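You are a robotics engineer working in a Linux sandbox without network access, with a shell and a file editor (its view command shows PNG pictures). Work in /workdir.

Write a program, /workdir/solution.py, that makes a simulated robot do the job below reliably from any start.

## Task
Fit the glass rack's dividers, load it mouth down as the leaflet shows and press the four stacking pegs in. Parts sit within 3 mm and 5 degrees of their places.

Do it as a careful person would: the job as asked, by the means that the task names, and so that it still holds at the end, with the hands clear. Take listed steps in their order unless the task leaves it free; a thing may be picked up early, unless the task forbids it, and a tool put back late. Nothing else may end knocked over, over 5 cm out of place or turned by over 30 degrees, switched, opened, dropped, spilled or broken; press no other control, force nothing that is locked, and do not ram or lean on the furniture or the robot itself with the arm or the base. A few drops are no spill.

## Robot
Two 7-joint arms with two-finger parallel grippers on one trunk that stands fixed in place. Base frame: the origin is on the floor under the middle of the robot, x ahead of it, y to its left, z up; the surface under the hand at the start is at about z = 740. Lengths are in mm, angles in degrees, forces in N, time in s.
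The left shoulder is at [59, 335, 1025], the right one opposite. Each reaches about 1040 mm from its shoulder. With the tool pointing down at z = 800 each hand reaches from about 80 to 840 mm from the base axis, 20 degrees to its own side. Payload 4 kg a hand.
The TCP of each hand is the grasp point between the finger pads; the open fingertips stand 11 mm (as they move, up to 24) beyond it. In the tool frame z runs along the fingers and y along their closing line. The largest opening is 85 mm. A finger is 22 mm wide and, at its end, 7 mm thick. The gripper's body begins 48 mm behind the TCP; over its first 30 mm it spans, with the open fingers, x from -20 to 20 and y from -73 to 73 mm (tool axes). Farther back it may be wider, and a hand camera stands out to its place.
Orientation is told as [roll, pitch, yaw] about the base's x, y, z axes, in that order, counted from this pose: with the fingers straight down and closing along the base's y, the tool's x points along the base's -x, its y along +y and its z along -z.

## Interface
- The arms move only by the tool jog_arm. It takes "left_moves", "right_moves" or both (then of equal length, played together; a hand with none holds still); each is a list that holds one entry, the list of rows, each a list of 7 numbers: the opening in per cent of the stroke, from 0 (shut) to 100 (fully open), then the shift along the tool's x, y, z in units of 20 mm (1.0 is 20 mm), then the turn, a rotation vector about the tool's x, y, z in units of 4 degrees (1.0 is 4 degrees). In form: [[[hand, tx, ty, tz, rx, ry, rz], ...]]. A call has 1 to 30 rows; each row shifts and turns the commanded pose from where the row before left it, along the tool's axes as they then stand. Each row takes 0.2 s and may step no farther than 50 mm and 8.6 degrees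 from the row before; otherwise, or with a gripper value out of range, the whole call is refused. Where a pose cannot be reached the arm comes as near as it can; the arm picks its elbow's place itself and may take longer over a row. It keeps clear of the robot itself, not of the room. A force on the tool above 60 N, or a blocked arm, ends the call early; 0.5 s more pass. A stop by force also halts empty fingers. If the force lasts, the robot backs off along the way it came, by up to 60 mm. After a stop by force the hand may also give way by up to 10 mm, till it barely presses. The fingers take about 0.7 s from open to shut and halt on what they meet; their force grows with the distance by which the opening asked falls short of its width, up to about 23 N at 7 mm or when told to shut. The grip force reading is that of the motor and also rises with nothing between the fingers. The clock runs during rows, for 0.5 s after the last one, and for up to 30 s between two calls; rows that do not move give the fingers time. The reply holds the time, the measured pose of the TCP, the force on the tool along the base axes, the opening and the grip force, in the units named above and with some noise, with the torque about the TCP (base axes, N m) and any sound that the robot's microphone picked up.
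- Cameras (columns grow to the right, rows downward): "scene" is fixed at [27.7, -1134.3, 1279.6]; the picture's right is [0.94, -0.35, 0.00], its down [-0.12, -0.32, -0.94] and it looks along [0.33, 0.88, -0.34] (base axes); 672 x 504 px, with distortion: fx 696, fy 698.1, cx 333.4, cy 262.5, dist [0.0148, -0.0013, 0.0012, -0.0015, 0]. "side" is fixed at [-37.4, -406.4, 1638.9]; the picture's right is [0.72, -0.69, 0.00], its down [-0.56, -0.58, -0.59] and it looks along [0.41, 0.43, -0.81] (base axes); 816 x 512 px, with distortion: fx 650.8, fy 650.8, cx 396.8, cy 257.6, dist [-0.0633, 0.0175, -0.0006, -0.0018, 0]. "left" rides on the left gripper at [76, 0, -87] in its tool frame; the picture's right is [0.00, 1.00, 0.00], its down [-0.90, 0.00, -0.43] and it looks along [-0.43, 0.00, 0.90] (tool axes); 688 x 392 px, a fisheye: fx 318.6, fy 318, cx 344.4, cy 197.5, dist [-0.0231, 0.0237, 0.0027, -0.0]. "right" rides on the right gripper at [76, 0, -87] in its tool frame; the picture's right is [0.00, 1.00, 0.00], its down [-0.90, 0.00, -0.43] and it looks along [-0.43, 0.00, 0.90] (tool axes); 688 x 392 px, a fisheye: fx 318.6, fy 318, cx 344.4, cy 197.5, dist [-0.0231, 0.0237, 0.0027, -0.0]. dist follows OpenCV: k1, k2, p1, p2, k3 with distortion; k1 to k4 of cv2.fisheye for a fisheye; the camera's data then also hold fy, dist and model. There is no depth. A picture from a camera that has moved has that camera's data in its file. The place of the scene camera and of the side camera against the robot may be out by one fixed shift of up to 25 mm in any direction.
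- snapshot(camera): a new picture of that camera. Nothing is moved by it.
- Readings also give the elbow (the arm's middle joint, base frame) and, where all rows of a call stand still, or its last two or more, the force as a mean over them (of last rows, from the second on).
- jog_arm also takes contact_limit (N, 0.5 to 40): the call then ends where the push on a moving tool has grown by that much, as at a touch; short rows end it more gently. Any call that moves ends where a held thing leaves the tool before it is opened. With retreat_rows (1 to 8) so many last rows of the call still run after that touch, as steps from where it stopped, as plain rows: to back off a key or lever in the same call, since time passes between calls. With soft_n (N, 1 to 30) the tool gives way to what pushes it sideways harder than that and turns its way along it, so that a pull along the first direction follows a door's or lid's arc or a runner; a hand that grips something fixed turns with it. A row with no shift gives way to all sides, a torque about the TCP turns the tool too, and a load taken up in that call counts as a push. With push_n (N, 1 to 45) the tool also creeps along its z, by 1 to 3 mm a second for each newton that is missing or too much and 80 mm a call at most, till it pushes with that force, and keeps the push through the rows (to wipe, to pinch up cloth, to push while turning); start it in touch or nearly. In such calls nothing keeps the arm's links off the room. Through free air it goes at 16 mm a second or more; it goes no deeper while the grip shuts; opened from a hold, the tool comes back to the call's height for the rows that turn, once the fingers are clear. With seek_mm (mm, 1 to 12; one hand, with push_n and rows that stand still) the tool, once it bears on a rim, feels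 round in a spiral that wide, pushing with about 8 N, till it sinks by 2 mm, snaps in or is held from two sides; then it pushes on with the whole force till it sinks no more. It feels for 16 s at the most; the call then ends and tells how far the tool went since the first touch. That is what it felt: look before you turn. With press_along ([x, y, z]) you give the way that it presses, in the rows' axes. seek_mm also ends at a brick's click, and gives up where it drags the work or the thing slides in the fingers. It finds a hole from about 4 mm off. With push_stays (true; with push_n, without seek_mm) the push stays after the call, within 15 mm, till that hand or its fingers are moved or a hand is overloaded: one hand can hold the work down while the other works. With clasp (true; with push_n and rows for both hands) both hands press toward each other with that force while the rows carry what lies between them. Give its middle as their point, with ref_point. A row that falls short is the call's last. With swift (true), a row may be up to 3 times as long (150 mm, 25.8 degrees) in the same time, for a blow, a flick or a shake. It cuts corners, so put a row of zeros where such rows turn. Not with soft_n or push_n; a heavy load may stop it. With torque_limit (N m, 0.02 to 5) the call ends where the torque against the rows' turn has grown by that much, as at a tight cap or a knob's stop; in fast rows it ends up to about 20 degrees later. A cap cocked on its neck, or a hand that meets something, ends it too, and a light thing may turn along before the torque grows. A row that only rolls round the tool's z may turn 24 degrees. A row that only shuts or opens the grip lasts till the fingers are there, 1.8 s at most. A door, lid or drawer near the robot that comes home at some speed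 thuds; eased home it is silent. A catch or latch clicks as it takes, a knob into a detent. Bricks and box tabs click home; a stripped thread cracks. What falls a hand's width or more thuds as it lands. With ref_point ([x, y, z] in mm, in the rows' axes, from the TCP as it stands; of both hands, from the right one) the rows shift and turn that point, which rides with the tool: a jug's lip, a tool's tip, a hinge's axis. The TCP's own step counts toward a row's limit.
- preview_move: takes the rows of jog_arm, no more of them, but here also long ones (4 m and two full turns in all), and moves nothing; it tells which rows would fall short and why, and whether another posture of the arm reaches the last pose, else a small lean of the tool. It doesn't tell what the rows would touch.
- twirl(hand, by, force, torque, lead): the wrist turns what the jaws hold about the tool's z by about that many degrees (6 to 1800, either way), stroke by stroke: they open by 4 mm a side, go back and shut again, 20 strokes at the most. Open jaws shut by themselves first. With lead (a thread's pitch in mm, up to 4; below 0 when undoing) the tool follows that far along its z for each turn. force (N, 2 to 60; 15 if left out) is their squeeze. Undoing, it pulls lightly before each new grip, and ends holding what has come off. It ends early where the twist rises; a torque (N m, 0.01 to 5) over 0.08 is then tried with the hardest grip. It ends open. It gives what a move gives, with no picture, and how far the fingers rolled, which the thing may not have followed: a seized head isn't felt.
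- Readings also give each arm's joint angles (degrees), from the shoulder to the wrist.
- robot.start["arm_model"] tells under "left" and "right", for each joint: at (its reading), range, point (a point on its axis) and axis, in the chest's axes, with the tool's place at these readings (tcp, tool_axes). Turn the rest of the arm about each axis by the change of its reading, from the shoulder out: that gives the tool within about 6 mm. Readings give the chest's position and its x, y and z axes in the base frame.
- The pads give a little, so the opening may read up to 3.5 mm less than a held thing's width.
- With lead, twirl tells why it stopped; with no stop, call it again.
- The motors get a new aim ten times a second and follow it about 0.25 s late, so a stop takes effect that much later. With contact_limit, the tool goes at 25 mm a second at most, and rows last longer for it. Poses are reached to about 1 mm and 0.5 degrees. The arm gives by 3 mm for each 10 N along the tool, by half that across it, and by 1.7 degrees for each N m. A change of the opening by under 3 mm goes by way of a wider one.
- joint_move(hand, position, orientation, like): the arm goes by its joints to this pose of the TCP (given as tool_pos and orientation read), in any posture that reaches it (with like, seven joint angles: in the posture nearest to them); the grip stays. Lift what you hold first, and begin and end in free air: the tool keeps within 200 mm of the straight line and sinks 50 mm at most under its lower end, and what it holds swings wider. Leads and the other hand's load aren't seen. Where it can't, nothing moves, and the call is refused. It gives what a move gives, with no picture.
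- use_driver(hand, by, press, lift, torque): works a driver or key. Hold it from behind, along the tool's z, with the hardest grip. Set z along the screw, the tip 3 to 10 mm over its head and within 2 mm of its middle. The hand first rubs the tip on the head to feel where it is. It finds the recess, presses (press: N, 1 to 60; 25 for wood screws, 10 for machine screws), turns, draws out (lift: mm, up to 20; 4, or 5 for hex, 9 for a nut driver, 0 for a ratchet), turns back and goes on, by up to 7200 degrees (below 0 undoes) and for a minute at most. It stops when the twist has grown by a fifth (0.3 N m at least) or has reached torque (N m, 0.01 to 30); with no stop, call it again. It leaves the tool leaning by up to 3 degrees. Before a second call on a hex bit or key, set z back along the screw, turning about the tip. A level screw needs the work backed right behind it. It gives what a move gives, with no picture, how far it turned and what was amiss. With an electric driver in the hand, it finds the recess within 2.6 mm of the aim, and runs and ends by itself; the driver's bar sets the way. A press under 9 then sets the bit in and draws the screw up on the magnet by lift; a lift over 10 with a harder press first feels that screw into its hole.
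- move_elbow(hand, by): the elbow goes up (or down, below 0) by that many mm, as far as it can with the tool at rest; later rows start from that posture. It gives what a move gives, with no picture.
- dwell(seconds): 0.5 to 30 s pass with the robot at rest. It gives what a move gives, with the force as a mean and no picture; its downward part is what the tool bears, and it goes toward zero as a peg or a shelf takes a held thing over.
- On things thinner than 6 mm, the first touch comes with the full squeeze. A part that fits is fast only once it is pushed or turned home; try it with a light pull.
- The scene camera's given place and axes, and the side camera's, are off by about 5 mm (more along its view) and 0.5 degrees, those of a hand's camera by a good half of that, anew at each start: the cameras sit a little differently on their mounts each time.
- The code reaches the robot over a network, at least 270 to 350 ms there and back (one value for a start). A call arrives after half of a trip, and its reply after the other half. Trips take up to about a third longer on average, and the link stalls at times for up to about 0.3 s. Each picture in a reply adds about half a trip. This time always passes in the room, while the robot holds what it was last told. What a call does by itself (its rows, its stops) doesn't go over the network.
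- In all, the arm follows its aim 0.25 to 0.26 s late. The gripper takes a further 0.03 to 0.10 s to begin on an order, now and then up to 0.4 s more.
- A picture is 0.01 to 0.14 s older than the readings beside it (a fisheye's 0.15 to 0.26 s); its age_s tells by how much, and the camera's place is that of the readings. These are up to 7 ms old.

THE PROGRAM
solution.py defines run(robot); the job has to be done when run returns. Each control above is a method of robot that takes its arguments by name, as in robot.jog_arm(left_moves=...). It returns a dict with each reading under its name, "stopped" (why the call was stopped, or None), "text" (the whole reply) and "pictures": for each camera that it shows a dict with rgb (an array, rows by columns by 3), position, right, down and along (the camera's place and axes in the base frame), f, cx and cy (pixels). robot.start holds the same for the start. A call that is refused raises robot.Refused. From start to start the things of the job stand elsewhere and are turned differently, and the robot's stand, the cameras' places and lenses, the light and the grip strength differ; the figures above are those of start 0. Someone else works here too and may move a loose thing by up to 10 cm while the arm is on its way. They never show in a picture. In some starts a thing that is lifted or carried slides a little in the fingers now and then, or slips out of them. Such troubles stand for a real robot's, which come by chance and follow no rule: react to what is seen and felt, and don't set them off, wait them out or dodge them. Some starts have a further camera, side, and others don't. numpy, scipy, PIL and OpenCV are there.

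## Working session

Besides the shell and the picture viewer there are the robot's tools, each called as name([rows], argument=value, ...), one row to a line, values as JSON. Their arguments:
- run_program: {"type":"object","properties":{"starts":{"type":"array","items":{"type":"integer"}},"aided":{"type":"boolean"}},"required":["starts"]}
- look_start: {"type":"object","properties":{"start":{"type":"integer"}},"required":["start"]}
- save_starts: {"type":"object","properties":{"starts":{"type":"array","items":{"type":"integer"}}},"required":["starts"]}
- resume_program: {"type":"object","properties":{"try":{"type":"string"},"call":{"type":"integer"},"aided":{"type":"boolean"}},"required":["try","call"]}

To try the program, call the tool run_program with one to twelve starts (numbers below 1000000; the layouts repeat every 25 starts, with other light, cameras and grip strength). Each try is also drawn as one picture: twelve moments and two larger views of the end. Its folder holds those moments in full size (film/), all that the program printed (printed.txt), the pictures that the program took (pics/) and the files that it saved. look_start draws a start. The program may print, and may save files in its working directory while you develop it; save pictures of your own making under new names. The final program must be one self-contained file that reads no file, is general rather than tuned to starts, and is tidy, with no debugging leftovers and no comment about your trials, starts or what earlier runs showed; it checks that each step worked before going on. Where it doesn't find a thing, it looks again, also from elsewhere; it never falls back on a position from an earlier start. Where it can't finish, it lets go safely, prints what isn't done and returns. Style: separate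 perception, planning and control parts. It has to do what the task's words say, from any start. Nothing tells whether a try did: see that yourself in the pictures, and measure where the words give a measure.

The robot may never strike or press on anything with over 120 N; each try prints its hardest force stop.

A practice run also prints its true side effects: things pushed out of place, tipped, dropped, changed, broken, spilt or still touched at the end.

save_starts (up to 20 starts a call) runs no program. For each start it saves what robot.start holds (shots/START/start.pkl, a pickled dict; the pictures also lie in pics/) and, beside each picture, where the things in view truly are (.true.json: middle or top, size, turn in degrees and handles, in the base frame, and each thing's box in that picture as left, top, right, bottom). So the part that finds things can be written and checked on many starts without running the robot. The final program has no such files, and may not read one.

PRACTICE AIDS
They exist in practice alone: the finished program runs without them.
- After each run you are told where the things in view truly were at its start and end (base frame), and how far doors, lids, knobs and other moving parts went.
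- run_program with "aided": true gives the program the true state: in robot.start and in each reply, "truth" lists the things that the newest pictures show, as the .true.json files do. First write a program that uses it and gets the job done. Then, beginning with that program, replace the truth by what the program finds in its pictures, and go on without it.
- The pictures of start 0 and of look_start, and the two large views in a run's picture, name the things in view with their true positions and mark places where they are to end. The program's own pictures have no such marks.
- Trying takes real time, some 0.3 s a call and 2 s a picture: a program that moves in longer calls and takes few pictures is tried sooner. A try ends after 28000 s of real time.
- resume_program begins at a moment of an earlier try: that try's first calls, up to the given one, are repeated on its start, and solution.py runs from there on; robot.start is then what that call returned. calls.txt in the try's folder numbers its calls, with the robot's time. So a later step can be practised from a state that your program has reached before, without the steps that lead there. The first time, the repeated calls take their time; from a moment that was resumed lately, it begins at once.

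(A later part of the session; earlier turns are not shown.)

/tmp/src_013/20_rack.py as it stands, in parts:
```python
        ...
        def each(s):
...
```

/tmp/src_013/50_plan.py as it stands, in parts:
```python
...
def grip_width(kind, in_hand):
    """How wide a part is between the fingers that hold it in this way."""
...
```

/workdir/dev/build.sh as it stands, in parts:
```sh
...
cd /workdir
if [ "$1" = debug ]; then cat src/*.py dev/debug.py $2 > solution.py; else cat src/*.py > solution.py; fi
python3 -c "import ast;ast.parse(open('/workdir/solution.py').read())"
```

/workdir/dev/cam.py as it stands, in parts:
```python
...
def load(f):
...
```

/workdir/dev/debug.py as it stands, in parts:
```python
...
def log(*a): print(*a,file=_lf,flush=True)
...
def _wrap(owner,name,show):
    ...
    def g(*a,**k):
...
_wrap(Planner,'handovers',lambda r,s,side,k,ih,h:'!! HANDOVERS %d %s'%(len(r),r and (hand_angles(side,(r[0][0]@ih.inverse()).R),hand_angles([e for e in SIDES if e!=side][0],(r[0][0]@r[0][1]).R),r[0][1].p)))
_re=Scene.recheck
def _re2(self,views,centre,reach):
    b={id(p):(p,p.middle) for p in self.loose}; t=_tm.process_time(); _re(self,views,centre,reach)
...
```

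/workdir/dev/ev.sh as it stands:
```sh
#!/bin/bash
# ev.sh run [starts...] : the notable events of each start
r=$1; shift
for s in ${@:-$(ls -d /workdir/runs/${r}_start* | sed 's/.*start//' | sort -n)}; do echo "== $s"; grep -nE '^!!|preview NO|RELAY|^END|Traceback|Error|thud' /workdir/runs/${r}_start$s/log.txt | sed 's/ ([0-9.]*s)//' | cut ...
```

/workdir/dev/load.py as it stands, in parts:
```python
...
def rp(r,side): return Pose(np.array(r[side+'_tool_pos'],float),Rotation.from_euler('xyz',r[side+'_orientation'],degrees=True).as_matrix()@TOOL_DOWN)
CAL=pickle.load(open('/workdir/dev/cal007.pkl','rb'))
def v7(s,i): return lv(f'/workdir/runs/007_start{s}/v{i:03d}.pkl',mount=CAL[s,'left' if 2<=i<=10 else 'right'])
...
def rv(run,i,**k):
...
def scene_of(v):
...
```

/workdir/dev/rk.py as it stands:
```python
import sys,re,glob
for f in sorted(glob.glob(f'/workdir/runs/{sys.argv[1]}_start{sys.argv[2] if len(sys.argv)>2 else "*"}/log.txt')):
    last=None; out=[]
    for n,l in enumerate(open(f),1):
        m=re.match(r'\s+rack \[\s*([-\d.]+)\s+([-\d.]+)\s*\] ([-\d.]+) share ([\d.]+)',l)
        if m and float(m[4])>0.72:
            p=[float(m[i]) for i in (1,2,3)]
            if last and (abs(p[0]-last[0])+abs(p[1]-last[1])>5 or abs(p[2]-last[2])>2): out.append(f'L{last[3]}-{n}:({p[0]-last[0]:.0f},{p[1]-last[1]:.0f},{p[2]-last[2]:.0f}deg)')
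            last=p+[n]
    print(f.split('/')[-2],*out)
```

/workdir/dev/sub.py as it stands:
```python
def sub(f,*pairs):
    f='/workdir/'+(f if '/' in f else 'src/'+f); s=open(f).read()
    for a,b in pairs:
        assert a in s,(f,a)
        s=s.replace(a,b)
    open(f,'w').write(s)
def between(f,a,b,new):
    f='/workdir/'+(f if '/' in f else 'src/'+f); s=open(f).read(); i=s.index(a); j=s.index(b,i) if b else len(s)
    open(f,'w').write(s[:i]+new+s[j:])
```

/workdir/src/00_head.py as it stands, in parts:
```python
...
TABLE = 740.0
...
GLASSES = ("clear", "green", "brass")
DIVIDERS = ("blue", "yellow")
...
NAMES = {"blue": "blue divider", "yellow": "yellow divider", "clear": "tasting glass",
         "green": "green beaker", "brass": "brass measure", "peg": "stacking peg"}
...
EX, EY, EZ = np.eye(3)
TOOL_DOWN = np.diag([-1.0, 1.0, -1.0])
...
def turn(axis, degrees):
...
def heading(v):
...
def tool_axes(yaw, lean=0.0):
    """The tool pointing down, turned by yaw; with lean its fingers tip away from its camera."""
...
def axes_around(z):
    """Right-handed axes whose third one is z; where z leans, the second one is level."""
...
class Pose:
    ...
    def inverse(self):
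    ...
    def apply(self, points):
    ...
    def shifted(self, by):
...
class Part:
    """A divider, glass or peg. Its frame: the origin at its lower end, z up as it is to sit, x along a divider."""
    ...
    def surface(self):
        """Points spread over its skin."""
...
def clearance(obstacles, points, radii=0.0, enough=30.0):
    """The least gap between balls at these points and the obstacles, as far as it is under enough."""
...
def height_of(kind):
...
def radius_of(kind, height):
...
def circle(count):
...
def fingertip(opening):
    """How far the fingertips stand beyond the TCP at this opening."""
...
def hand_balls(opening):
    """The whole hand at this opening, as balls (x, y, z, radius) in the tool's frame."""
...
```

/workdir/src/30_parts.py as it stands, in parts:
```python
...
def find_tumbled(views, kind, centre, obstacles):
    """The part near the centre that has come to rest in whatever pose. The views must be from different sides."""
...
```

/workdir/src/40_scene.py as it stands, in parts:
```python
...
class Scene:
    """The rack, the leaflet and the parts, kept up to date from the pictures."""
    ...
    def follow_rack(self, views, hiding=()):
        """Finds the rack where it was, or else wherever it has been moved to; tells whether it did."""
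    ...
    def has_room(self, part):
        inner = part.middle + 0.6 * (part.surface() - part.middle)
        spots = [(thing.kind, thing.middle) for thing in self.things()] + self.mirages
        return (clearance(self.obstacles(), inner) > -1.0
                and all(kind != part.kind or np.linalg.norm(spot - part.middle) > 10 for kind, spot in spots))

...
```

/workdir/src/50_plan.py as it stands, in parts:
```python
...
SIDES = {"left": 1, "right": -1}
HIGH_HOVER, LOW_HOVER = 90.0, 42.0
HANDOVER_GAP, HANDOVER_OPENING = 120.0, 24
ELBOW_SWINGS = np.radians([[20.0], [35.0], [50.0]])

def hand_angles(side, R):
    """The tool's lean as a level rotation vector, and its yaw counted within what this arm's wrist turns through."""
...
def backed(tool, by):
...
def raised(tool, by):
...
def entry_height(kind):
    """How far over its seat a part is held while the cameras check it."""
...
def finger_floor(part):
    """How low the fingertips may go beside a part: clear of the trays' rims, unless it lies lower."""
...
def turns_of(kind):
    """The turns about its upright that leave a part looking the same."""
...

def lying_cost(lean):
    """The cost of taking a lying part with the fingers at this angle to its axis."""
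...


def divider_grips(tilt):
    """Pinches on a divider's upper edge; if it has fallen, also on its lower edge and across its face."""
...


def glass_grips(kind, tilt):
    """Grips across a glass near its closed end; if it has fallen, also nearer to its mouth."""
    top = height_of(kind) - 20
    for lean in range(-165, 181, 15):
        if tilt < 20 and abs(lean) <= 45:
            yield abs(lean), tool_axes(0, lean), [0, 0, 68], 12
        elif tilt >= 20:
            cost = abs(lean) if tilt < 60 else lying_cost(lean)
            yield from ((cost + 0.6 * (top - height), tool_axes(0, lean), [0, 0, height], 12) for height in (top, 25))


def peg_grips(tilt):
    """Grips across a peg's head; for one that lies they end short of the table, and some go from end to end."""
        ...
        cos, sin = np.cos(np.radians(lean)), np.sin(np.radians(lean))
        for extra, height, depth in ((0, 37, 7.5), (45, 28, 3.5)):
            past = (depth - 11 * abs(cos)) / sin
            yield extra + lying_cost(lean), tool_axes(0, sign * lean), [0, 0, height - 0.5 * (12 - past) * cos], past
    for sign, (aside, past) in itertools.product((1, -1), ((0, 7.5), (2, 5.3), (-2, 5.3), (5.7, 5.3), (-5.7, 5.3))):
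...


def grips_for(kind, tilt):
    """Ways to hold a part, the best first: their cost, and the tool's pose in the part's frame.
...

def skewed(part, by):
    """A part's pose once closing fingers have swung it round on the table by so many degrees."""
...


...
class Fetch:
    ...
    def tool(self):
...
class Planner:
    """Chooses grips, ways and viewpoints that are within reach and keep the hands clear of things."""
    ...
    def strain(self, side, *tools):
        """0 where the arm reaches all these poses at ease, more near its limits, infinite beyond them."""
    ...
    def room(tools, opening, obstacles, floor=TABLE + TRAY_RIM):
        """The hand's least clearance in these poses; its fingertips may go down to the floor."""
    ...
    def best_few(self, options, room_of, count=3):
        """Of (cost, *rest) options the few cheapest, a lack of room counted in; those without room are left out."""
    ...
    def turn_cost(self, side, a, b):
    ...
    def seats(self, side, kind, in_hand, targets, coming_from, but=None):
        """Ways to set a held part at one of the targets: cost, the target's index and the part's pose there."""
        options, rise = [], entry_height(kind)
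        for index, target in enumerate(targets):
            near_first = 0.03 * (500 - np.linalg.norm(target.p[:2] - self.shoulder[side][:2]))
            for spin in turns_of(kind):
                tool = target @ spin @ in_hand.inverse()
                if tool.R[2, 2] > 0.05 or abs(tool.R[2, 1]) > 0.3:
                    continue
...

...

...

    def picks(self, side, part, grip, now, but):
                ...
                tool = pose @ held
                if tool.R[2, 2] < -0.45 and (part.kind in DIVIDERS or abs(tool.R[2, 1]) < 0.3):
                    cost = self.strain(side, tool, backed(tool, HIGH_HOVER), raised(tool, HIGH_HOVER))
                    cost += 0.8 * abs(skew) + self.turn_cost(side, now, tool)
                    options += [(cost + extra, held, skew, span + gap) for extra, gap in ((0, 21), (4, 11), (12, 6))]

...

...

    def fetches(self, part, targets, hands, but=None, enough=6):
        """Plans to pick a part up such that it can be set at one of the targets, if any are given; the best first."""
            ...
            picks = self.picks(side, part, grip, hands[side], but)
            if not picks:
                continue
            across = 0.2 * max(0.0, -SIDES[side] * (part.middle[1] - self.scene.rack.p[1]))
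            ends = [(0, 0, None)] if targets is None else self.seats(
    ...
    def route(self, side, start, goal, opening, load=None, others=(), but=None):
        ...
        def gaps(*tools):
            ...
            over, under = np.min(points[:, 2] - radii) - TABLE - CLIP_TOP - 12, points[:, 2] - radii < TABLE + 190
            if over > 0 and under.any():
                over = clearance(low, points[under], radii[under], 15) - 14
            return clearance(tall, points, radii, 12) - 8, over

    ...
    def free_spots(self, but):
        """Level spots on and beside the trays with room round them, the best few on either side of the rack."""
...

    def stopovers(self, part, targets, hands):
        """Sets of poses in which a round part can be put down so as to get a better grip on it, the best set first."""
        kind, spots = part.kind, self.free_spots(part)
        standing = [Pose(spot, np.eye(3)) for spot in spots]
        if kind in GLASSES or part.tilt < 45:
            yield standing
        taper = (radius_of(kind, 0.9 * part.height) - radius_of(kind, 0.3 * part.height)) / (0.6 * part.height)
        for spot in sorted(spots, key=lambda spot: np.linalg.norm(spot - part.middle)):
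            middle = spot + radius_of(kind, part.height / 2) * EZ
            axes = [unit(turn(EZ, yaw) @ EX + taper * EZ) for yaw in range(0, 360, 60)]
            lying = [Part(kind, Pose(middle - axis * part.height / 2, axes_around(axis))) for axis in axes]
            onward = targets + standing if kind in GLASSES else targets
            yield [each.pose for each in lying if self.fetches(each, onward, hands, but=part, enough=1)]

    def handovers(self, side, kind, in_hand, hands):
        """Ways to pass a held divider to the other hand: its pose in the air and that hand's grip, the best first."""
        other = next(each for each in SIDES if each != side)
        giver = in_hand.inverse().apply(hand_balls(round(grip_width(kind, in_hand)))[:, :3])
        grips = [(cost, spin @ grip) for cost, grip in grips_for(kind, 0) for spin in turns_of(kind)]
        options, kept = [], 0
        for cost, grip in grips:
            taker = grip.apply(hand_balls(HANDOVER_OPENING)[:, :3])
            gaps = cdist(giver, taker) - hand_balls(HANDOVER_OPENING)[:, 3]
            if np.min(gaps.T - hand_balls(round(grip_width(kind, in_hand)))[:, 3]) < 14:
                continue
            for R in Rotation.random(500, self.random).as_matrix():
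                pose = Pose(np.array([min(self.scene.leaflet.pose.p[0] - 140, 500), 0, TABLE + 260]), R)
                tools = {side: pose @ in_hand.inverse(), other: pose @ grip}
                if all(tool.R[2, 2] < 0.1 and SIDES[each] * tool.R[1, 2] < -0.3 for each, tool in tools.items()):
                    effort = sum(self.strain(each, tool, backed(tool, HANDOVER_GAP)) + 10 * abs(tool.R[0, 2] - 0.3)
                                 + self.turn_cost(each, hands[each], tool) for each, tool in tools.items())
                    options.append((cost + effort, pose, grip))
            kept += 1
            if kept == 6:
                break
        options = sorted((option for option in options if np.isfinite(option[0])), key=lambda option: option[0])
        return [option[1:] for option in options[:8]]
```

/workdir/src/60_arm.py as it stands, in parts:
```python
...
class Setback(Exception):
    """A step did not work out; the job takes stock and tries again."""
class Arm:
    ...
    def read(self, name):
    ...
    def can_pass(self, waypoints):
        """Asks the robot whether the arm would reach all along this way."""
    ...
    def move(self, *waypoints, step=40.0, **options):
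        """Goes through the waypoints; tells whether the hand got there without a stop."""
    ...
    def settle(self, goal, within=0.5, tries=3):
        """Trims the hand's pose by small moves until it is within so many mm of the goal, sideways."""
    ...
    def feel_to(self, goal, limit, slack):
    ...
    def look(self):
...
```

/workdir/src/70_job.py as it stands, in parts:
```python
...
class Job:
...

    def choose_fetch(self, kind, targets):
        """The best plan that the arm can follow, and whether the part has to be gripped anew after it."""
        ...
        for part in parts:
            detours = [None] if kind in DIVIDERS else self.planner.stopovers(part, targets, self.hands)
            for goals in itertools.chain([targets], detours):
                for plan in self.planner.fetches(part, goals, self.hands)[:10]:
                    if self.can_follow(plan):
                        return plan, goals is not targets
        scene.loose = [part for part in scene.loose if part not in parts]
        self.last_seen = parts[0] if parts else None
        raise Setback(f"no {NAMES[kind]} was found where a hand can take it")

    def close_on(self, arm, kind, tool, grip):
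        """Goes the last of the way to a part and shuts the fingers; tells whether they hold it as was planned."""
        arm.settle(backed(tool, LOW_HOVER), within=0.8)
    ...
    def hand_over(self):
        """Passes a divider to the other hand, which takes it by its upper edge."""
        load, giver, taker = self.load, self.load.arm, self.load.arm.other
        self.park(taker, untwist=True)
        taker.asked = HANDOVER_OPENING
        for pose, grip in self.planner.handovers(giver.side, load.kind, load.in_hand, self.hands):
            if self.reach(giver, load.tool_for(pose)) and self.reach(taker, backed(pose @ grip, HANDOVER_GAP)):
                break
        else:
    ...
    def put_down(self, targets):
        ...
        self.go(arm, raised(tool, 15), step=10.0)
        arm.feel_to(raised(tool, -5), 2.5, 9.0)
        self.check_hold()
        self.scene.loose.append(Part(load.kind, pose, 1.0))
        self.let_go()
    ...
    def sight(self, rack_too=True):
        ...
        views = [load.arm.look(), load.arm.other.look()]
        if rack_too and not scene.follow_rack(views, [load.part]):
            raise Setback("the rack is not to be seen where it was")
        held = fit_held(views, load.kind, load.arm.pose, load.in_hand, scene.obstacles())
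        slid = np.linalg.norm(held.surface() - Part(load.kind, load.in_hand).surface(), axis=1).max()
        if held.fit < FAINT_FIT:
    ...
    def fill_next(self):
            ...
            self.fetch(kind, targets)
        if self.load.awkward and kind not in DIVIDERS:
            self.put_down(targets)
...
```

```bash
cd /workdir; cp -r src /tmp/src_015; cat > /tmp/e.py <<'E'
import sys; sys.path.insert(0,'/workdir/dev')
from sub import *
sub('50_plan.py',
('''            if over > 0 and under.any():
                over = clearance(low, points[under], radii[under], 15) - 14
''','''            if over > -1 and under.any():
                over = min(over, clearance(low, points[under], radii[under], 15) - 14)
'''),
('HANDOVER_GAP, HANDOVER_OPENING = 120.0, 24\n','HANDOVER_GAP = 120.0\nFINGER_PLAY = 21.0\n'),
('((0, 21), (4, 11), (12, 6))','((0, FINGER_PLAY), (4, 11), (12, 6))'),
('''                if tool.R[2, 2] < -0.45 and (part.kind in DIVIDERS or abs(tool.R[2, 1]) < 0.3):
                    cost = self.strain(side, tool, backed(tool, HIGH_HOVER), raised(tool, HIGH_HOVER))
                    cost += 0.8 * abs(skew) + self.turn_cost(side, now, tool)
''','''                if tool.R[2, 2] < -0.45 and (part.kind != "peg" or abs(tool.R[2, 1]) < 0.3):
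                    cost = self.strain(side, tool, backed(tool, HIGH_HOVER), raised(tool, HIGH_HOVER))
                    cost += 0.8 * abs(skew) + 30 * tool.R[2, 1] ** 2 + self.turn_cost(side, now, tool)
'''),
('''        options, rise = [], entry_height(kind)
        for index, target in enumerate(targets):
            near_first''','''        options, rise = [], entry_height(kind)
        loose = [part for part in self.scene.loose if part is not but]
        for index, target in enumerate(targets):
            if clearance(loose, Part(kind, target).surface()) < -1:
                continue
            near_first'''),
('if tool.R[2, 2] > 0.05 or abs(tool.R[2, 1]) > 0.3:','if tool.R[2, 2] > (0.05 if kind == "peg" else -0.45) or abs(tool.R[2, 1]) > 0.3:'),
('''            if not picks:
                continue
''','''            if not picks or (targets is None and not any(taking_grips(part.kind, grip.inverse()))):
                continue
'''),
('''def skewed(''','''def taking_grips(kind, in_hand):
    """The grips with which the other hand can take over a part that is held in this way, each with its cost."""
    giver = hand_balls(round(grip_width(kind, in_hand)))
    centres = in_hand.inverse().apply(giver[:, :3])
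    for (cost, grip), spin in itertools.product(grips_for(kind, 0), turns_of(kind)[::1 if kind in DIVIDERS else 2]):
        taker = hand_balls(round(grip_width(kind, grip.inverse()) + FINGER_PLAY))
        if np.min(cdist(centres, (spin @ grip).apply(taker[:, :3])) - taker[:, 3] - giver[:, 3:]) > 12:
            yield cost, spin @ grip


def skewed('''),
)
between('50_plan.py','def glass_grips(','def peg_grips(','''def glass_grips(kind, tilt):
    """Grips across a glass near its closed end; if it has fallen, also near its mouth, so as to hand it over."""
    for lean in range(-165, 181, 15):
        if abs(lean) <= (45 if tilt < 20 else 60):
            yield abs(lean), tool_axes(0, lean), [0, 0, 68 if abs(lean) <= 45 else height_of(kind) - 20], 12
        if tilt >= 20 and abs(lean) >= 60:
            for height, past in itertools.product((28, 16), (12, 6)):
                cost = 0.6 * abs(abs(lean) - min(tilt, 135)) + 28 - height + 3 * (12 - past)
                yield cost, tool_axes(0, lean), [0, 0, height], past


''')
between('50_plan.py','def lying_cost(','def divider_grips(','')
sub('50_plan.py',('''        for extra, height, depth in ((0, 37, 7.5), (45, 28, 3.5)):
            past = (depth - 11 * abs(cos)) / sin
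            yield extra + lying_cost(lean), tool_axes''','''        cost = 25 + 0.4 * min(abs(lean - 55), abs(lean - 100) + 10) + 20 * cos ** 6
        for extra, height, depth in ((0, 37, 7.5), (45, 28, 3.5)):
            past = (depth - 11 * abs(cos)) / sin
            yield cost + extra, tool_axes'''))
between('50_plan.py','    def stopovers(',None,'''    def stopovers(self, part, targets, hands):
        """Sets of poses in which a round part can be put down so as to get a better grip on it, the best set first."""
        spots = sorted(self.free_spots(part), key=lambda spot: np.linalg.norm(spot - part.middle))
        for spot in spots if part.tilt < 45 else ():
            yield [Pose(spot, np.eye(3))]
        for spot in spots:
            middle = spot + radius_of(part.kind, part.height / 2) * EZ
            axes = [turn(EZ, yaw) @ EX for yaw in range(0, 360, 60)]
            lying = [Part(part.kind, Pose(middle - axis * part.height / 2, axes_around(axis))) for axis in axes]
            yield [each.pose for each in lying if self.fetches(each, targets, hands, but=part, enough=1)]

    def destinations(self, part, targets, hands):
        """Where to take a part, the best first: to the targets, to the other hand (None) or to a stopover."""
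        if part.kind == "peg":
            return itertools.chain([targets], self.stopovers(part, targets, hands))
        return [None, targets] if part.kind in GLASSES and part.tilt > 45 else [targets, None]

    def handovers(self, side, kind, in_hand, hands):
        """Ways to pass a held part to the other hand: its pose in the air and that hand's grip, the best first."""
        other, options = next(each for each in SIDES if each != side), []
        spot = np.array([min(self.scene.leaflet.pose.p[0] - 140, 500), 0, TABLE + 260])
        for cost, grip in itertools.islice(taking_grips(kind, in_hand), 10):
            for R in Rotation.random(600, self.random).as_matrix():
                tools = {side: Pose(spot, R) @ in_hand.inverse(), other: Pose(spot, R) @ grip}
                if all(tool.R[2, 2] < -0.1 and SIDES[each] * tool.R[1, 2] < -0.3 for each, tool in tools.items()):
                    effort = sum(self.strain(each, tool, backed(tool, HANDOVER_GAP)) + 10 * abs(tool.R[0, 2] - 0.3)
                                 + 20 * tool.R[2, 2] + self.turn_cost(each, hands[each], tool) for each, tool in tools.items())
                    options.append((cost + effort, Pose(spot, R), grip))
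        options = sorted((option for option in options if np.isfinite(option[0])), key=lambda option: option[0])
        return [option[1:] for option in options[:8]]

    def shoves(self, part):
        """Sides, starts and ends for shut fingertips to push a fallen part away from what hems it in, the best first."""
        obstacles, skin, floor = self.scene.obstacles(part) + self.scene.fittings, part.surface(), finger_floor(part)
        ends = [[x, 0, part.height / 2] for x in (-85, 85)] if part.kind in DIVIDERS else [[0, 0, 5], [0, 0, part.height - 5]]
        options = []
        for way, point in itertools.product(circle(16), [part.middle, *part.pose.apply(ends)]):
            rooms = [clearance(obstacles, skin + by * way) for by in (0, 15, 30, 45)]
            if min(rooms) < min(rooms[0], 0) - 2:
                continue
            tip = np.array([*point[:2], max(floor + 2, point[2] - 12)])
            for yaw in heading(way) + np.arange(0, 360, 90):
                starts = (backed(Pose(tip - by * way, tool_axes(yaw)), fingertip(0)) for by in range(10, 140, 6))
                start = next((start for start in starts if self.room([start], 0, [part], floor) > 4), None)
                for side in SIDES if start else ():
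                    end = start.shifted(55 * way)
                    cost = self.strain(side, start, end, raised(start, HIGH_HOVER)) - 2 * rooms[-1]
                    cost += self.turn_cost(side, Pose(tip, TOOL_DOWN), start) - 0.03 * SIDES[side] * tip[1]
                    options.append((cost, side, start, end))

        def room_of(_, start, end):
            sweep = [raised(tool, by) for tool in (start, end) for by in (0, 20, LOW_HOVER, HIGH_HOVER)]
            return self.room(sweep + [start.shifted((end.p - start.p) / 2)], 0, obstacles, floor)

        return [option[1:] for option in self.best_few(options, room_of, 4)]
''')
sub('70_job.py',
('''            detours = [None] if kind in DIVIDERS else self.planner.stopovers(part, targets, self.hands)
            for goals in itertools.chain([targets], detours):
''','''            for goals in self.planner.destinations(part, targets, self.hands):
'''),
('''        scene.loose = [part for part in scene.loose if part not in parts]
        self.last_seen = parts[0] if parts else None
''','''        self.last_seen = parts[0] if parts else None
        if parts and parts[0].tilt > 20:
            self.shove(parts[0])
        scene.loose = [part for part in scene.loose if part not in parts]
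'''),
('''    def choose_fetch(''','''    def shove(self, part):
        """Pushes a fallen part into the open with the shut fingertips."""
        for side, start, end in self.planner.shoves(part):
            arm = self.arms[side]
            self.park(arm.other)
            arm.asked = 0
            if arm.can_pass([raised(start, HIGH_HOVER), start, end]) and self.reach(arm, raised(start, HIGH_HOVER)):
                self.go(arm, raised(start, LOW_HOVER), step=20.0)
                arm.settle(raised(start, LOW_HOVER), within=1.0)
                if arm.feel_to(start, 4.0, 4.0) < 4:
                    arm.feel_to(end, 5.0, 30.0)
                arm.move(raised(arm.pose, HIGH_HOVER), step=15.0)
                return

    def choose_fetch('''),
('"""Passes a divider to the other hand, which takes it by its upper edge."""','"""Passes the load to the other hand, which takes it by its upper end."""'),
('''        taker.asked = HANDOVER_OPENING
        for pose, grip in self.planner.handovers(giver.side, load.kind, load.in_hand, self.hands):
''','''        for pose, grip in self.planner.handovers(giver.side, load.kind, load.in_hand, self.hands):
            taker.asked = grip_width(load.kind, grip.inverse()) + FINGER_PLAY
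'''),
('''        arm.feel_to(raised(tool, -5), 2.5, 9.0)
        self.check_hold()
''','''        left = arm.feel_to(raised(tool, -5), 2.5, 9.0)
        self.check_hold()
        if left > 12:
            self.go(arm, raised(tool, 40))
            raise Setback(f"the {NAMES[load.kind]} met something on its way down")
'''),
('''        if rack_too and not scene.follow_rack(views, [load.part]):
            raise''','''        if rack_too and not scene.follow_rack(views, [load.part]):
            self.park(load.arm)
            scene.follow_rack([self.look_at(scene.rack.p, 380.0, load.arm.other), load.arm.look()], [load.part])
            raise'''),
('if self.load.awkward and kind not in DIVIDERS:','if self.load.awkward and kind == "peg":'),
)
sub('40_scene.py',('''        inner = part.middle + 0.6 * (part.surface() - part.middle)
''','''        inner = part.middle + 0.6 * (part.surface() - part.middle)
        if part.kind in GLASSES and part.tilt < 10:
            inner = inner[inner[:, 2] > part.middle[2] - 1]
'''))
E
python3 /tmp/e.py; grep -n "HANDOVER_OPENING\|lying_cost" src/*.py
cat > /tmp/a.py <<'E'
exec(open('/workdir/dev/load.py').read())
import re
def last_tumbled(run,k=0):
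    L=open(f'/workdir/runs/{run}/log.txt').read().split('\n'); out=[]
    for n,l in enumerate(L):
        m=re.match(r'!! TUMBLED (\w+) \[(.*?)\].*fit ([\d.]+)',l)
        if m and float(m[3])>.55:
            i=int(re.search(r'look v(\d+)',L[n-1])[1]); out.append((i,m[1],np.array(m[2].split(),float)))
    return out
hands={s:Pose(np.array([445,450*g,1030.]),tool_axes(0)) for s,g in SIDES.items()}
for s in range(100,108):
  run=f'015_start{s}'; seen=[]
  for i,kind,c in last_tumbled(run):
    if kind not in GLASSES or any(np.linalg.norm(c-d)<15 for d in seen): continue
    seen.append(c)
    V=[rv(run,k) for k in (i-2,i-1,i)]; S=scene_of(V[-1]); part=find_tumbled(V,kind,c,S.obstacles()); 
    if part.tilt<20: continue
    S.loose.append(part)
    P=Planner(S,pickle.load(open(f'/workdir/shots/{s%25}/start.pkl','rb')))
    T=[S.rack@p.pose for p in S.places if p.kind==kind and not p.filled]
    t=time.time(); msg='NONE'
    for goals in P.destinations(part,T,hands):
        F=P.fetches(part,goals,hands)
        if F:
            f=F[0]; msg='%s %s c%.0f o%.0f h%.0f %s'%('direct' if goals else 'hand',f.side,f.cost,f.opening,f.grip.p[2],hand_angles(f.side,f.tool.R).round())
            if not goals:
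                H=P.handovers(f.side,kind,f.grip.inverse(),hands); o=[e for e in SIDES if e!=f.side][0]
                msg+=' H%d'%len(H)+(' %s %s'%(hand_angles(f.side,(H[0][0]@f.grip).R).round(),hand_angles(o,(H[0][0]@H[0][1]).R).round()) if H else '')
            break
    else:
        sh=P.shoves(part); msg+=' shoves %d %s'%(len(sh),sh and (sh[0][0],sh[0][1].p.round(),sh[0][2].p.round()))
    print(s,i,kind,part.middle.round(),round(part.tilt),msg,'%.1fs'%(time.time()-t),flush=True)
E
python3 /tmp/a.py
```

```text
101 61 clear [ 607. -225.  767.] 94 hand right c27 o66 h16 [ 14.  -4. -32.] H8 [  35.    7. -260.] [-54.  -9.  10.] 3.3s
101 112 clear [ 526. -231.  768.] 93 hand right c9 o66 h28 [  -3.   -0. -109.] H8 [ 43.  -3. -91.] [-47.   0.  -2.] 1.3s
101 138 green [565. -95. 764.] 95 hand right c68 o51 h12 [21. -8.  4.] H8 [  51.    4. -272.] [-54.   4.  63.] 3.4s
102 51 clear [516.  33. 814.] 60 direct left c24 o66 h78 [-60.  -1.  95.] 14.4s
102 93 green [ 483. -214.  768.] 95 hand right c5 o66 h28 [-5.  4. 23.] H8 [  35.   -6. -261.] [-55. -12.  60.] 1.3s
102 118 brass [ 391. -168.  783.] 179 hand right c5 o66 h21 [ 15.  43. -20.] H8 [  55.   -4. -268.] [-80.  -1.  70.] 0.7s
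102 235 clear [576.  83. 813.] 128 hand right c18 o56 h21 [  8.  -5. -82.] H8 [ 60. -17. -88.] [-74.   3.  86.] 4.1s
103 67 green [461.  -2. 813.] 55 direct right c46 o66 h77 [-25.  -5. -99.] 14.7s
104 48 clear [ 504. -166.  815.] 63 hand right c67 o56 h32 [ 11.   8. -77.] H8 [ 79.  -8. -78.] [-40.  -2.  67.] 9.6s
104 78 green [ 527. -357.  768.] 95 hand right c9 o66 h28 [  5.  -3. -92.] H8 [  46.  -10. -266.] [-44.  -9.   9.] 1.4s
104 106 brass [ 417. -344.  774.] 82 hand right c7 o66 h28 [-8.  8.  5.] H8 [ 55.  -7. -98.] [-34.   5.  37.] 2.1s
104 122 brass [481. 179. 769.] 92 hand left c11 o66 h28 [ 2.  1. 73.] H8 [-66.  -2.  84.] [ 24.  -8. -75.] 3.5s
105 78 green [ 524. -341.  768.] 95 hand right c5 o66 h28 [-12.   5.  -1.] H8 [  41.   -1. -265.] [-49.  -6.  32.] 0.8s
107 58 clear [ 466. -193.  773.] 109 hand right c8 o66 h25 [ -3.  -5. -78.] H8 [ 64.   6. -89.] [-41.   1.  20.] 1.2s
107 91 green [ 476. -166.  765.] 95 NONE shoves 4 ('right', array([ 541., -174.,  780.]), array([ 486., -174.,  780.])) 7.5s
```

```bash
cd /workdir; cat > /tmp/e.py <<'E'
import sys; sys.path.insert(0,'/workdir/dev')
from sub import *
sub('70_job.py',('if self.load.awkward and kind == "peg":','if self.load.awkward and kind not in DIVIDERS and not any(taking_grips(kind, self.load.in_hand)):'))
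sub('dev/debug.py',("_re=Scene.recheck\n","_wrap(Planner,'shoves',lambda r,s,p:'!! SHOVES %d %s'%(len(r),r and (r[0][0],r[0][1].p,r[0][2].p)))\n_re=Scene.recheck\n"))
E
python3 /tmp/e.py; python3 - <<'E'
exec(open('/workdir/dev/load.py').read())
print([ (t,sum(any(taking_grips('peg',g.inverse())) for c,g in grips_for('peg',t)),len(grips_for('peg',t))) for t in (0,90)])
E
sed -i 's/^_DROP_KINDS,_DROP_P,_ROWS,_STOP_AFTER=.*/_DROP_KINDS,_DROP_P,_ROWS,_STOP_AFTER=GLASSES,0.3,(8,13),13/' dev/drops.py; dev/build.sh debug dev/drops.py
```

```text
[(0, 0, 7), (90, 0, 46)]
```

run_program(starts=[108,109,110,111,126,127,131,132])

```text
start 108: the program ran to its end; ended at 942 s after 536 calls; force stops 0; side effects: none; picture: runs/016_start108/film.png
truly, at the start (base frame, mm): 
truly, at the end (base frame, mm): glass rack middle [462.0, 95.0, 770.0], turned 79.0 degrees; blue divider middle [430.0, 101.0, 773.0], turned -101.0 degrees; yellow divider middle [469.0, 128.0, 773.0], turned -11.0 degrees; blue divider middle [494.0, 89.0, 773.0], turned -101.0 degrees; yellow divider middle [456.0, 63.0, 773.0], turned -11.0 degrees; brass measure middle [527.0, 82.0, 784.0], turned 95.0 degrees; brass measure middle [538.0, 148.0, 784.0], turned 57.0 degrees; brass measure middle [515.0, 18.0, 784.0], turned 146.0 degrees; green beaker middle [462.0, 96.0, 787.0], turned 94.0 degrees; green beaker middle [474.0, 160.0, 787.0], turned 109.0 degrees; green beaker middle [449.0, 30.0, 787.0], turned 64.0 degrees; tasting glass middle [409.0, 172.0, 790.0], turned 94.0 degrees; tasting glass middle [397.0, 107.0, 790.0], turned 19.0 degrees; tasting glass middle [385.0, 42.0, 790.0], turned 79.0 degrees; stacking peg middle [370.0, 392.0, 771.0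], turned 154.0 degrees; stacking peg middle [514.0, 570.0, 767.0], turned 38.0 degrees
Not done: 4 of 4 of the kind 'stacking peg' not seen in place.

start 109: the program ran to its end; ended at 978 s after 587 calls; force stops 0; side effects: none; picture: runs/016_start109/film.png
truly, at the start (base frame, mm): 
truly, at the end (base frame, mm): glass rack middle [523.0, 66.0, 770.0], turned -89.0 degrees; blue divider middle [490.0, 65.0, 773.0], turned -89.0 degrees; yellow divider middle [523.0, 99.0, 773.0], turned -179.0 degrees; blue divider middle [556.0, 67.0, 773.0], turned -89.0 degrees; yellow divider middle [524.0, 33.0, 773.0], turned 1.0 degrees; brass measure middle [456.0, 131.0, 784.0], turned 46.0 degrees; brass measure middle [459.0, -2.0, 784.0], turned 96.0 degrees; brass measure middle [458.0, 64.0, 784.0], turned 91.0 degrees; green beaker middle [526.0, 0.0, 787.0], turned -141.0 degrees; green beaker middle [522.0, 133.0, 787.0], turned 61.0 degrees; green beaker middle [523.0, 66.0, 787.0], turned -124.0 degrees; tasting glass middle [590.0, 68.0, 790.0], turned 31.0 degrees; tasting glass middle [589.0, 134.0, 790.0], turned 149.0 degrees; tasting glass middle [590.0, 1.0, 790.0], turned 121.0 degrees; stacking peg middle [412.0, 432.0, 771.0], turned -64.0 degrees; stacking peg middle [471.0, 547.0, 767.0], turned -168.0 degrees
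Not done: 4 of 4 of the kind 'stacking peg' not seen in place.

start 110: the program ran to its end; ended at 2389 s after 1243 calls; force stops 0; side effects: none; picture: runs/016_start110/film.png
truly, at the start (base frame, mm): 
truly, at the end (base frame, mm): glass rack middle [518.0, -12.0, 770.0], turned -94.0 degrees; blue divider middle [485.0, -9.0, 773.0], turned -94.0 degrees; yellow divider middle [520.0, 22.0, 773.0], turned -4.0 degrees; blue divider middle [551.0, -13.0, 773.0], turned -94.0 degrees; yellow divider middle [516.0, -44.0, 773.0], turned -4.0 degrees; brass measure middle [652.0, -149.0, 772.0], turned -158.0 degrees; brass measure middle [506.0, -386.0, 782.0], turned 89.0 degrees; brass measure middle [406.0, -302.0, 782.0], turned 89.0 degrees; green beaker middle [555.0, 113.0, 764.0], turned -121.0 degrees; green beaker middle [522.0, 54.0, 787.0], turned 71.0 degrees; green beaker middle [519.0, -13.0, 787.0], turned 86.0 degrees; tasting glass middle [588.0, 51.0, 790.0], turned 101.0 degrees; tasting glass middle [585.0, -15.0, 790.0], turned 101.0 degrees; tasting glass middle [580.0, -82.0, 790.0], turned 59.0 degrees; stacking peg middle [441.0, 307.0, 771.0], turned -168.0 degrees; stacking peg middle [327.0, 73.0, 767.0], turned 154.0 degrees
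Stopped: no green beaker was found where a hand can take it.
Not done: 1 of 3 of the kind 'green beaker' not seen in place.
Not done: 3 of 3 of the kind 'brass measure' not seen in place.
Not done: 4 of 4 of the kind 'stacking peg' not seen in place.

start 111: the program ran to its end; ended at 892 s after 492 calls; force stops 0; side effects: none; picture: runs/016_start111/film.png
truly, at the start (base frame, mm): glass rack middle [517.0, 15.0, 770.0], turned 91.0 degrees; blue divider middle [686.0, 298.0, 771.0], turned -91.0 degrees; yellow divider middle [631.0, 299.0, 771.0], turned -91.0 degrees; blue divider middle [576.0, 299.0, 771.0], turned -91.0 degrees; yellow divider middle [521.0, 300.0, 771.0], turned -91.0 degrees; brass measure middle [656.0, -209.0, 782.0], turned 89.0 degrees; brass measure middle [554.0, -373.0, 782.0], turned 89.0 degrees; brass measure middle [455.0, -289.0, 782.0], turned 89.0 degrees; green beaker middle [655.0, -292.0, 785.0], turned 89.0 degrees; green beaker middle [556.0, -207.0, 785.0], turned 89.0 degrees; green beaker middle [454.0, -372.0, 785.0], turned 89.0 degrees; tasting glass middle [456.0, -206.0, 788.0], turned 89.0 degrees; tasting glass middle [555.0, -290.0, 788.0], turned 89.0 degrees; tasting glass middle [654.0, -375.0, 788.0], turned 89.0 degrees; stacking peg middle [492.0, 272.0, 771.0], turned 72.0 degrees; stacking peg middle [718.0, 359.0, 771.0], turned -89.0 degrees
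truly, at the end (base frame, mm): glass rack middle [516.0, 14.0, 770.0], turned 91.0 degrees; blue divider middle [484.0, 13.0, 773.0], turned -89.0 degrees; yellow divider middle [516.0, 47.0, 773.0], turned -179.0 degrees; blue divider middle [550.0, 14.0, 773.0], turned -89.0 degrees; yellow divider middle [518.0, -19.0, 773.0], turned -179.0 degrees; brass measure middle [582.0, 15.0, 784.0], turned 90.0 degrees; brass measure middle [582.0, 80.0, 784.0], turned 105.0 degrees; brass measure middle [584.0, -50.0, 784.0], turned 135.0 degrees; green beaker middle [518.0, 13.0, 787.0], turned 91.0 degrees; green beaker middle [515.0, 80.0, 787.0], turned 91.0 degrees; green beaker middle [518.0, -52.0, 787.0], turned 84.0 degrees; tasting glass middle [448.0, 78.0, 790.0], turned 44.0 degrees; tasting glass middle [450.0, 12.0, 790.0], turned 91.0 degrees; tasting glass middle [452.0, -54.0, 790.0], turned 151.0 degrees; stacking peg middle [492.0, 272.0, 771.0], turned 72.0 degrees; stacking peg middle [719.0, 359.0, 771.0], turned -89.0 degrees
Not done: 4 of 4 of the kind 'stacking peg' not seen in place.

start 126: the program ran to its end; ended at 834 s after 458 calls; force stops 0; side effects: none; picture: runs/016_start126/film.png
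truly, at the start (base frame, mm): glass rack middle [560.0, 0.0, 770.0], turned -90.0 degrees; blue divider middle [681.0, 310.0, 771.0], turned -91.0 degrees; yellow divider middle [626.0, 311.0, 771.0], turned -91.0 degrees; blue divider middle [571.0, 312.0, 771.0], turned -91.0 degrees; yellow divider middle [516.0, 313.0, 771.0], turned -91.0 degrees; brass measure middle [647.0, -197.0, 782.0], turned 89.0 degrees; brass measure middle [545.0, -361.0, 782.0], turned 89.0 degrees; brass measure middle [446.0, -276.0, 782.0], turned 89.0 degrees; green beaker middle [646.0, -280.0, 785.0], turned 89.0 degrees; green beaker middle [547.0, -195.0, 785.0], turned 89.0 degrees; green beaker middle [445.0, -359.0, 785.0], turned 89.0 degrees; tasting glass middle [447.0, -193.0, 788.0], turned 89.0 degrees; tasting glass middle [546.0, -278.0, 788.0], turned 89.0 degrees; tasting glass middle [645.0, -363.0, 788.0], turned 89.0 degrees; stacking peg middle [796.0, 342.0, 767.0], turned 168.0 degrees; stacking peg middle [510.0, 476.0, 767.0], turned -174.0 degrees
truly, at the end (base frame, mm): glass rack middle [560.0, -1.0, 770.0], turned -90.0 degrees; blue divider middle [528.0, -1.0, 773.0], turned -90.0 degrees; yellow divider middle [561.0, 32.0, 773.0], turned 180.0 degrees; blue divider middle [594.0, -1.0, 773.0], turned -90.0 degrees; yellow divider middle [561.0, -34.0, 773.0], turned 0.0 degrees; brass measure middle [494.0, 65.0, 784.0], turned 90.0 degrees; brass measure middle [494.0, -67.0, 784.0], turned 89.0 degrees; brass measure middle [494.0, -1.0, 784.0], turned 89.0 degrees; green beaker middle [561.0, -1.0, 787.0], turned 74.0 degrees; green beaker middle [560.0, 65.0, 787.0], turned -11.0 degrees; green beaker middle [560.0, -67.0, 787.0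], turned 89.0 degrees; tasting glass middle [628.0, -1.0, 790.0], turned 78.0 degrees; tasting glass middle [627.0, -66.0, 790.0], turned 89.0 degrees; tasting glass middle [626.0, 66.0, 790.0], turned 29.0 degrees; stacking peg middle [796.0, 342.0, 767.0], turned 168.0 degrees; stacking peg middle [510.0, 476.0, 767.0], turned -174.0 degrees
Not done: 4 of 4 of the kind 'stacking peg' not seen in place.

start 127: the program ran to its end; ended at 723 s after 424 calls; force stops 0; side effects: none; picture: runs/016_start127/film.png
truly, at the start (base frame, mm): 
truly, at the end (base frame, mm): glass rack middle [516.0, 22.0, 770.0], turned -90.0 degrees; blue divider middle [483.0, 21.0, 773.0], turned -89.0 degrees; yellow divider middle [515.0, 54.0, 773.0], turned -180.0 degrees; blue divider middle [549.0, 22.0, 773.0], turned -89.0 degrees; yellow divider middle [516.0, -12.0, 773.0], turned -180.0 degrees; brass measure middle [450.0, 87.0, 784.0], turned 89.0 degrees; brass measure middle [451.0, -45.0, 784.0], turned 90.0 degrees; brass measure middle [450.0, 20.0, 784.0], turned 90.0 degrees; green beaker middle [517.0, 22.0, 787.0], turned 105.0 degrees; green beaker middle [516.0, 88.0, 787.0], turned 90.0 degrees; green beaker middle [517.0, -45.0, 787.0], turned 120.0 degrees; tasting glass middle [582.0, 88.0, 790.0], turned 90.0 degrees; tasting glass middle [582.0, 22.0, 790.0], turned 90.0 degrees; tasting glass middle [582.0, -43.0, 790.0], turned 89.0 degrees; stacking peg middle [323.0, 308.0, 767.0], turned -153.0 degrees; stacking peg middle [437.0, 463.0, 754.0], turned -86.0 degrees
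Not done: 4 of 4 of the kind 'stacking peg' not seen in place.

start 131: the program ran to its end; ended at 967 s after 526 calls; force stops 0; side effects: none; picture: runs/016_start131/film.png
truly, at the start (base frame, mm): 
truly, at the end (base frame, mm): glass rack middle [520.0, 38.0, 770.0], turned -91.0 degrees; blue divider middle [488.0, 39.0, 773.0], turned -91.0 degrees; yellow divider middle [522.0, 71.0, 773.0], turned -1.0 degrees; blue divider middle [554.0, 37.0, 773.0], turned -91.0 degrees; yellow divider middle [521.0, 5.0, 773.0], turned -1.0 degrees; brass measure middle [455.0, 104.0, 784.0], turned 89.0 degrees; brass measure middle [453.0, -27.0, 784.0], turned 89.0 degrees; brass measure middle [455.0, 39.0, 784.0], turned 110.0 degrees; green beaker middle [521.0, 37.0, 787.0], turned 76.0 degrees; green beaker middle [522.0, 103.0, 787.0], turned 66.0 degrees; green beaker middle [520.0, -29.0, 787.0], turned 89.0 degrees; tasting glass middle [586.0, 36.0, 790.0], turned 89.0 degrees; tasting glass middle [586.0, -30.0, 790.0], turned 121.0 degrees; tasting glass middle [588.0, 102.0, 790.0], turned 89.0 degrees; stacking peg middle [319.0, 381.0, 767.0], turned 124.0 degrees; stacking peg middle [360.0, 125.0, 767.0], turned -59.0 degrees
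Not done: 4 of 4 of the kind 'stacking peg' not seen in place.

start 132: the program ran to its end; ended at 962 s after 524 calls; force stops 0; side effects: none; picture: runs/016_start132/film.png
truly, at the start (base frame, mm): 
truly, at the end (base frame, mm): glass rack middle [430.0, -47.0, 770.0], turned -79.0 degrees; blue divider middle [398.0, -53.0, 773.0], turned -79.0 degrees; yellow divider middle [424.0, -15.0, 773.0], turned -168.0 degrees; blue divider middle [463.0, -41.0, 773.0], turned -79.0 degrees; yellow divider middle [437.0, -79.0, 773.0], turned -169.0 degrees; brass measure middle [353.0, 4.0, 784.0], turned 55.0 degrees; brass measure middle [378.0, -125.0, 784.0], turned 86.0 degrees; brass measure middle [365.0, -60.0, 784.0], turned 86.0 degrees; green beaker middle [430.0, -48.0, 787.0], turned 71.0 degrees; green beaker middle [416.0, 17.0, 787.0], turned -14.0 degrees; green beaker middle [443.0, -112.0, 787.0], turned 71.0 degrees; tasting glass middle [481.0, 30.0, 790.0], turned 56.0 degrees; tasting glass middle [495.0, -34.0, 790.0], turned 177.0 degrees; tasting glass middle [508.0, -99.0, 790.0], turned 86.0 degrees; stacking peg middle [518.0, 367.0, 771.0], turned -47.0 degrees; stacking peg middle [348.0, 148.0, 771.0], turned -97.0 degrees
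Not done: 4 of 4 of the kind 'stacking peg' not seen in place.
```

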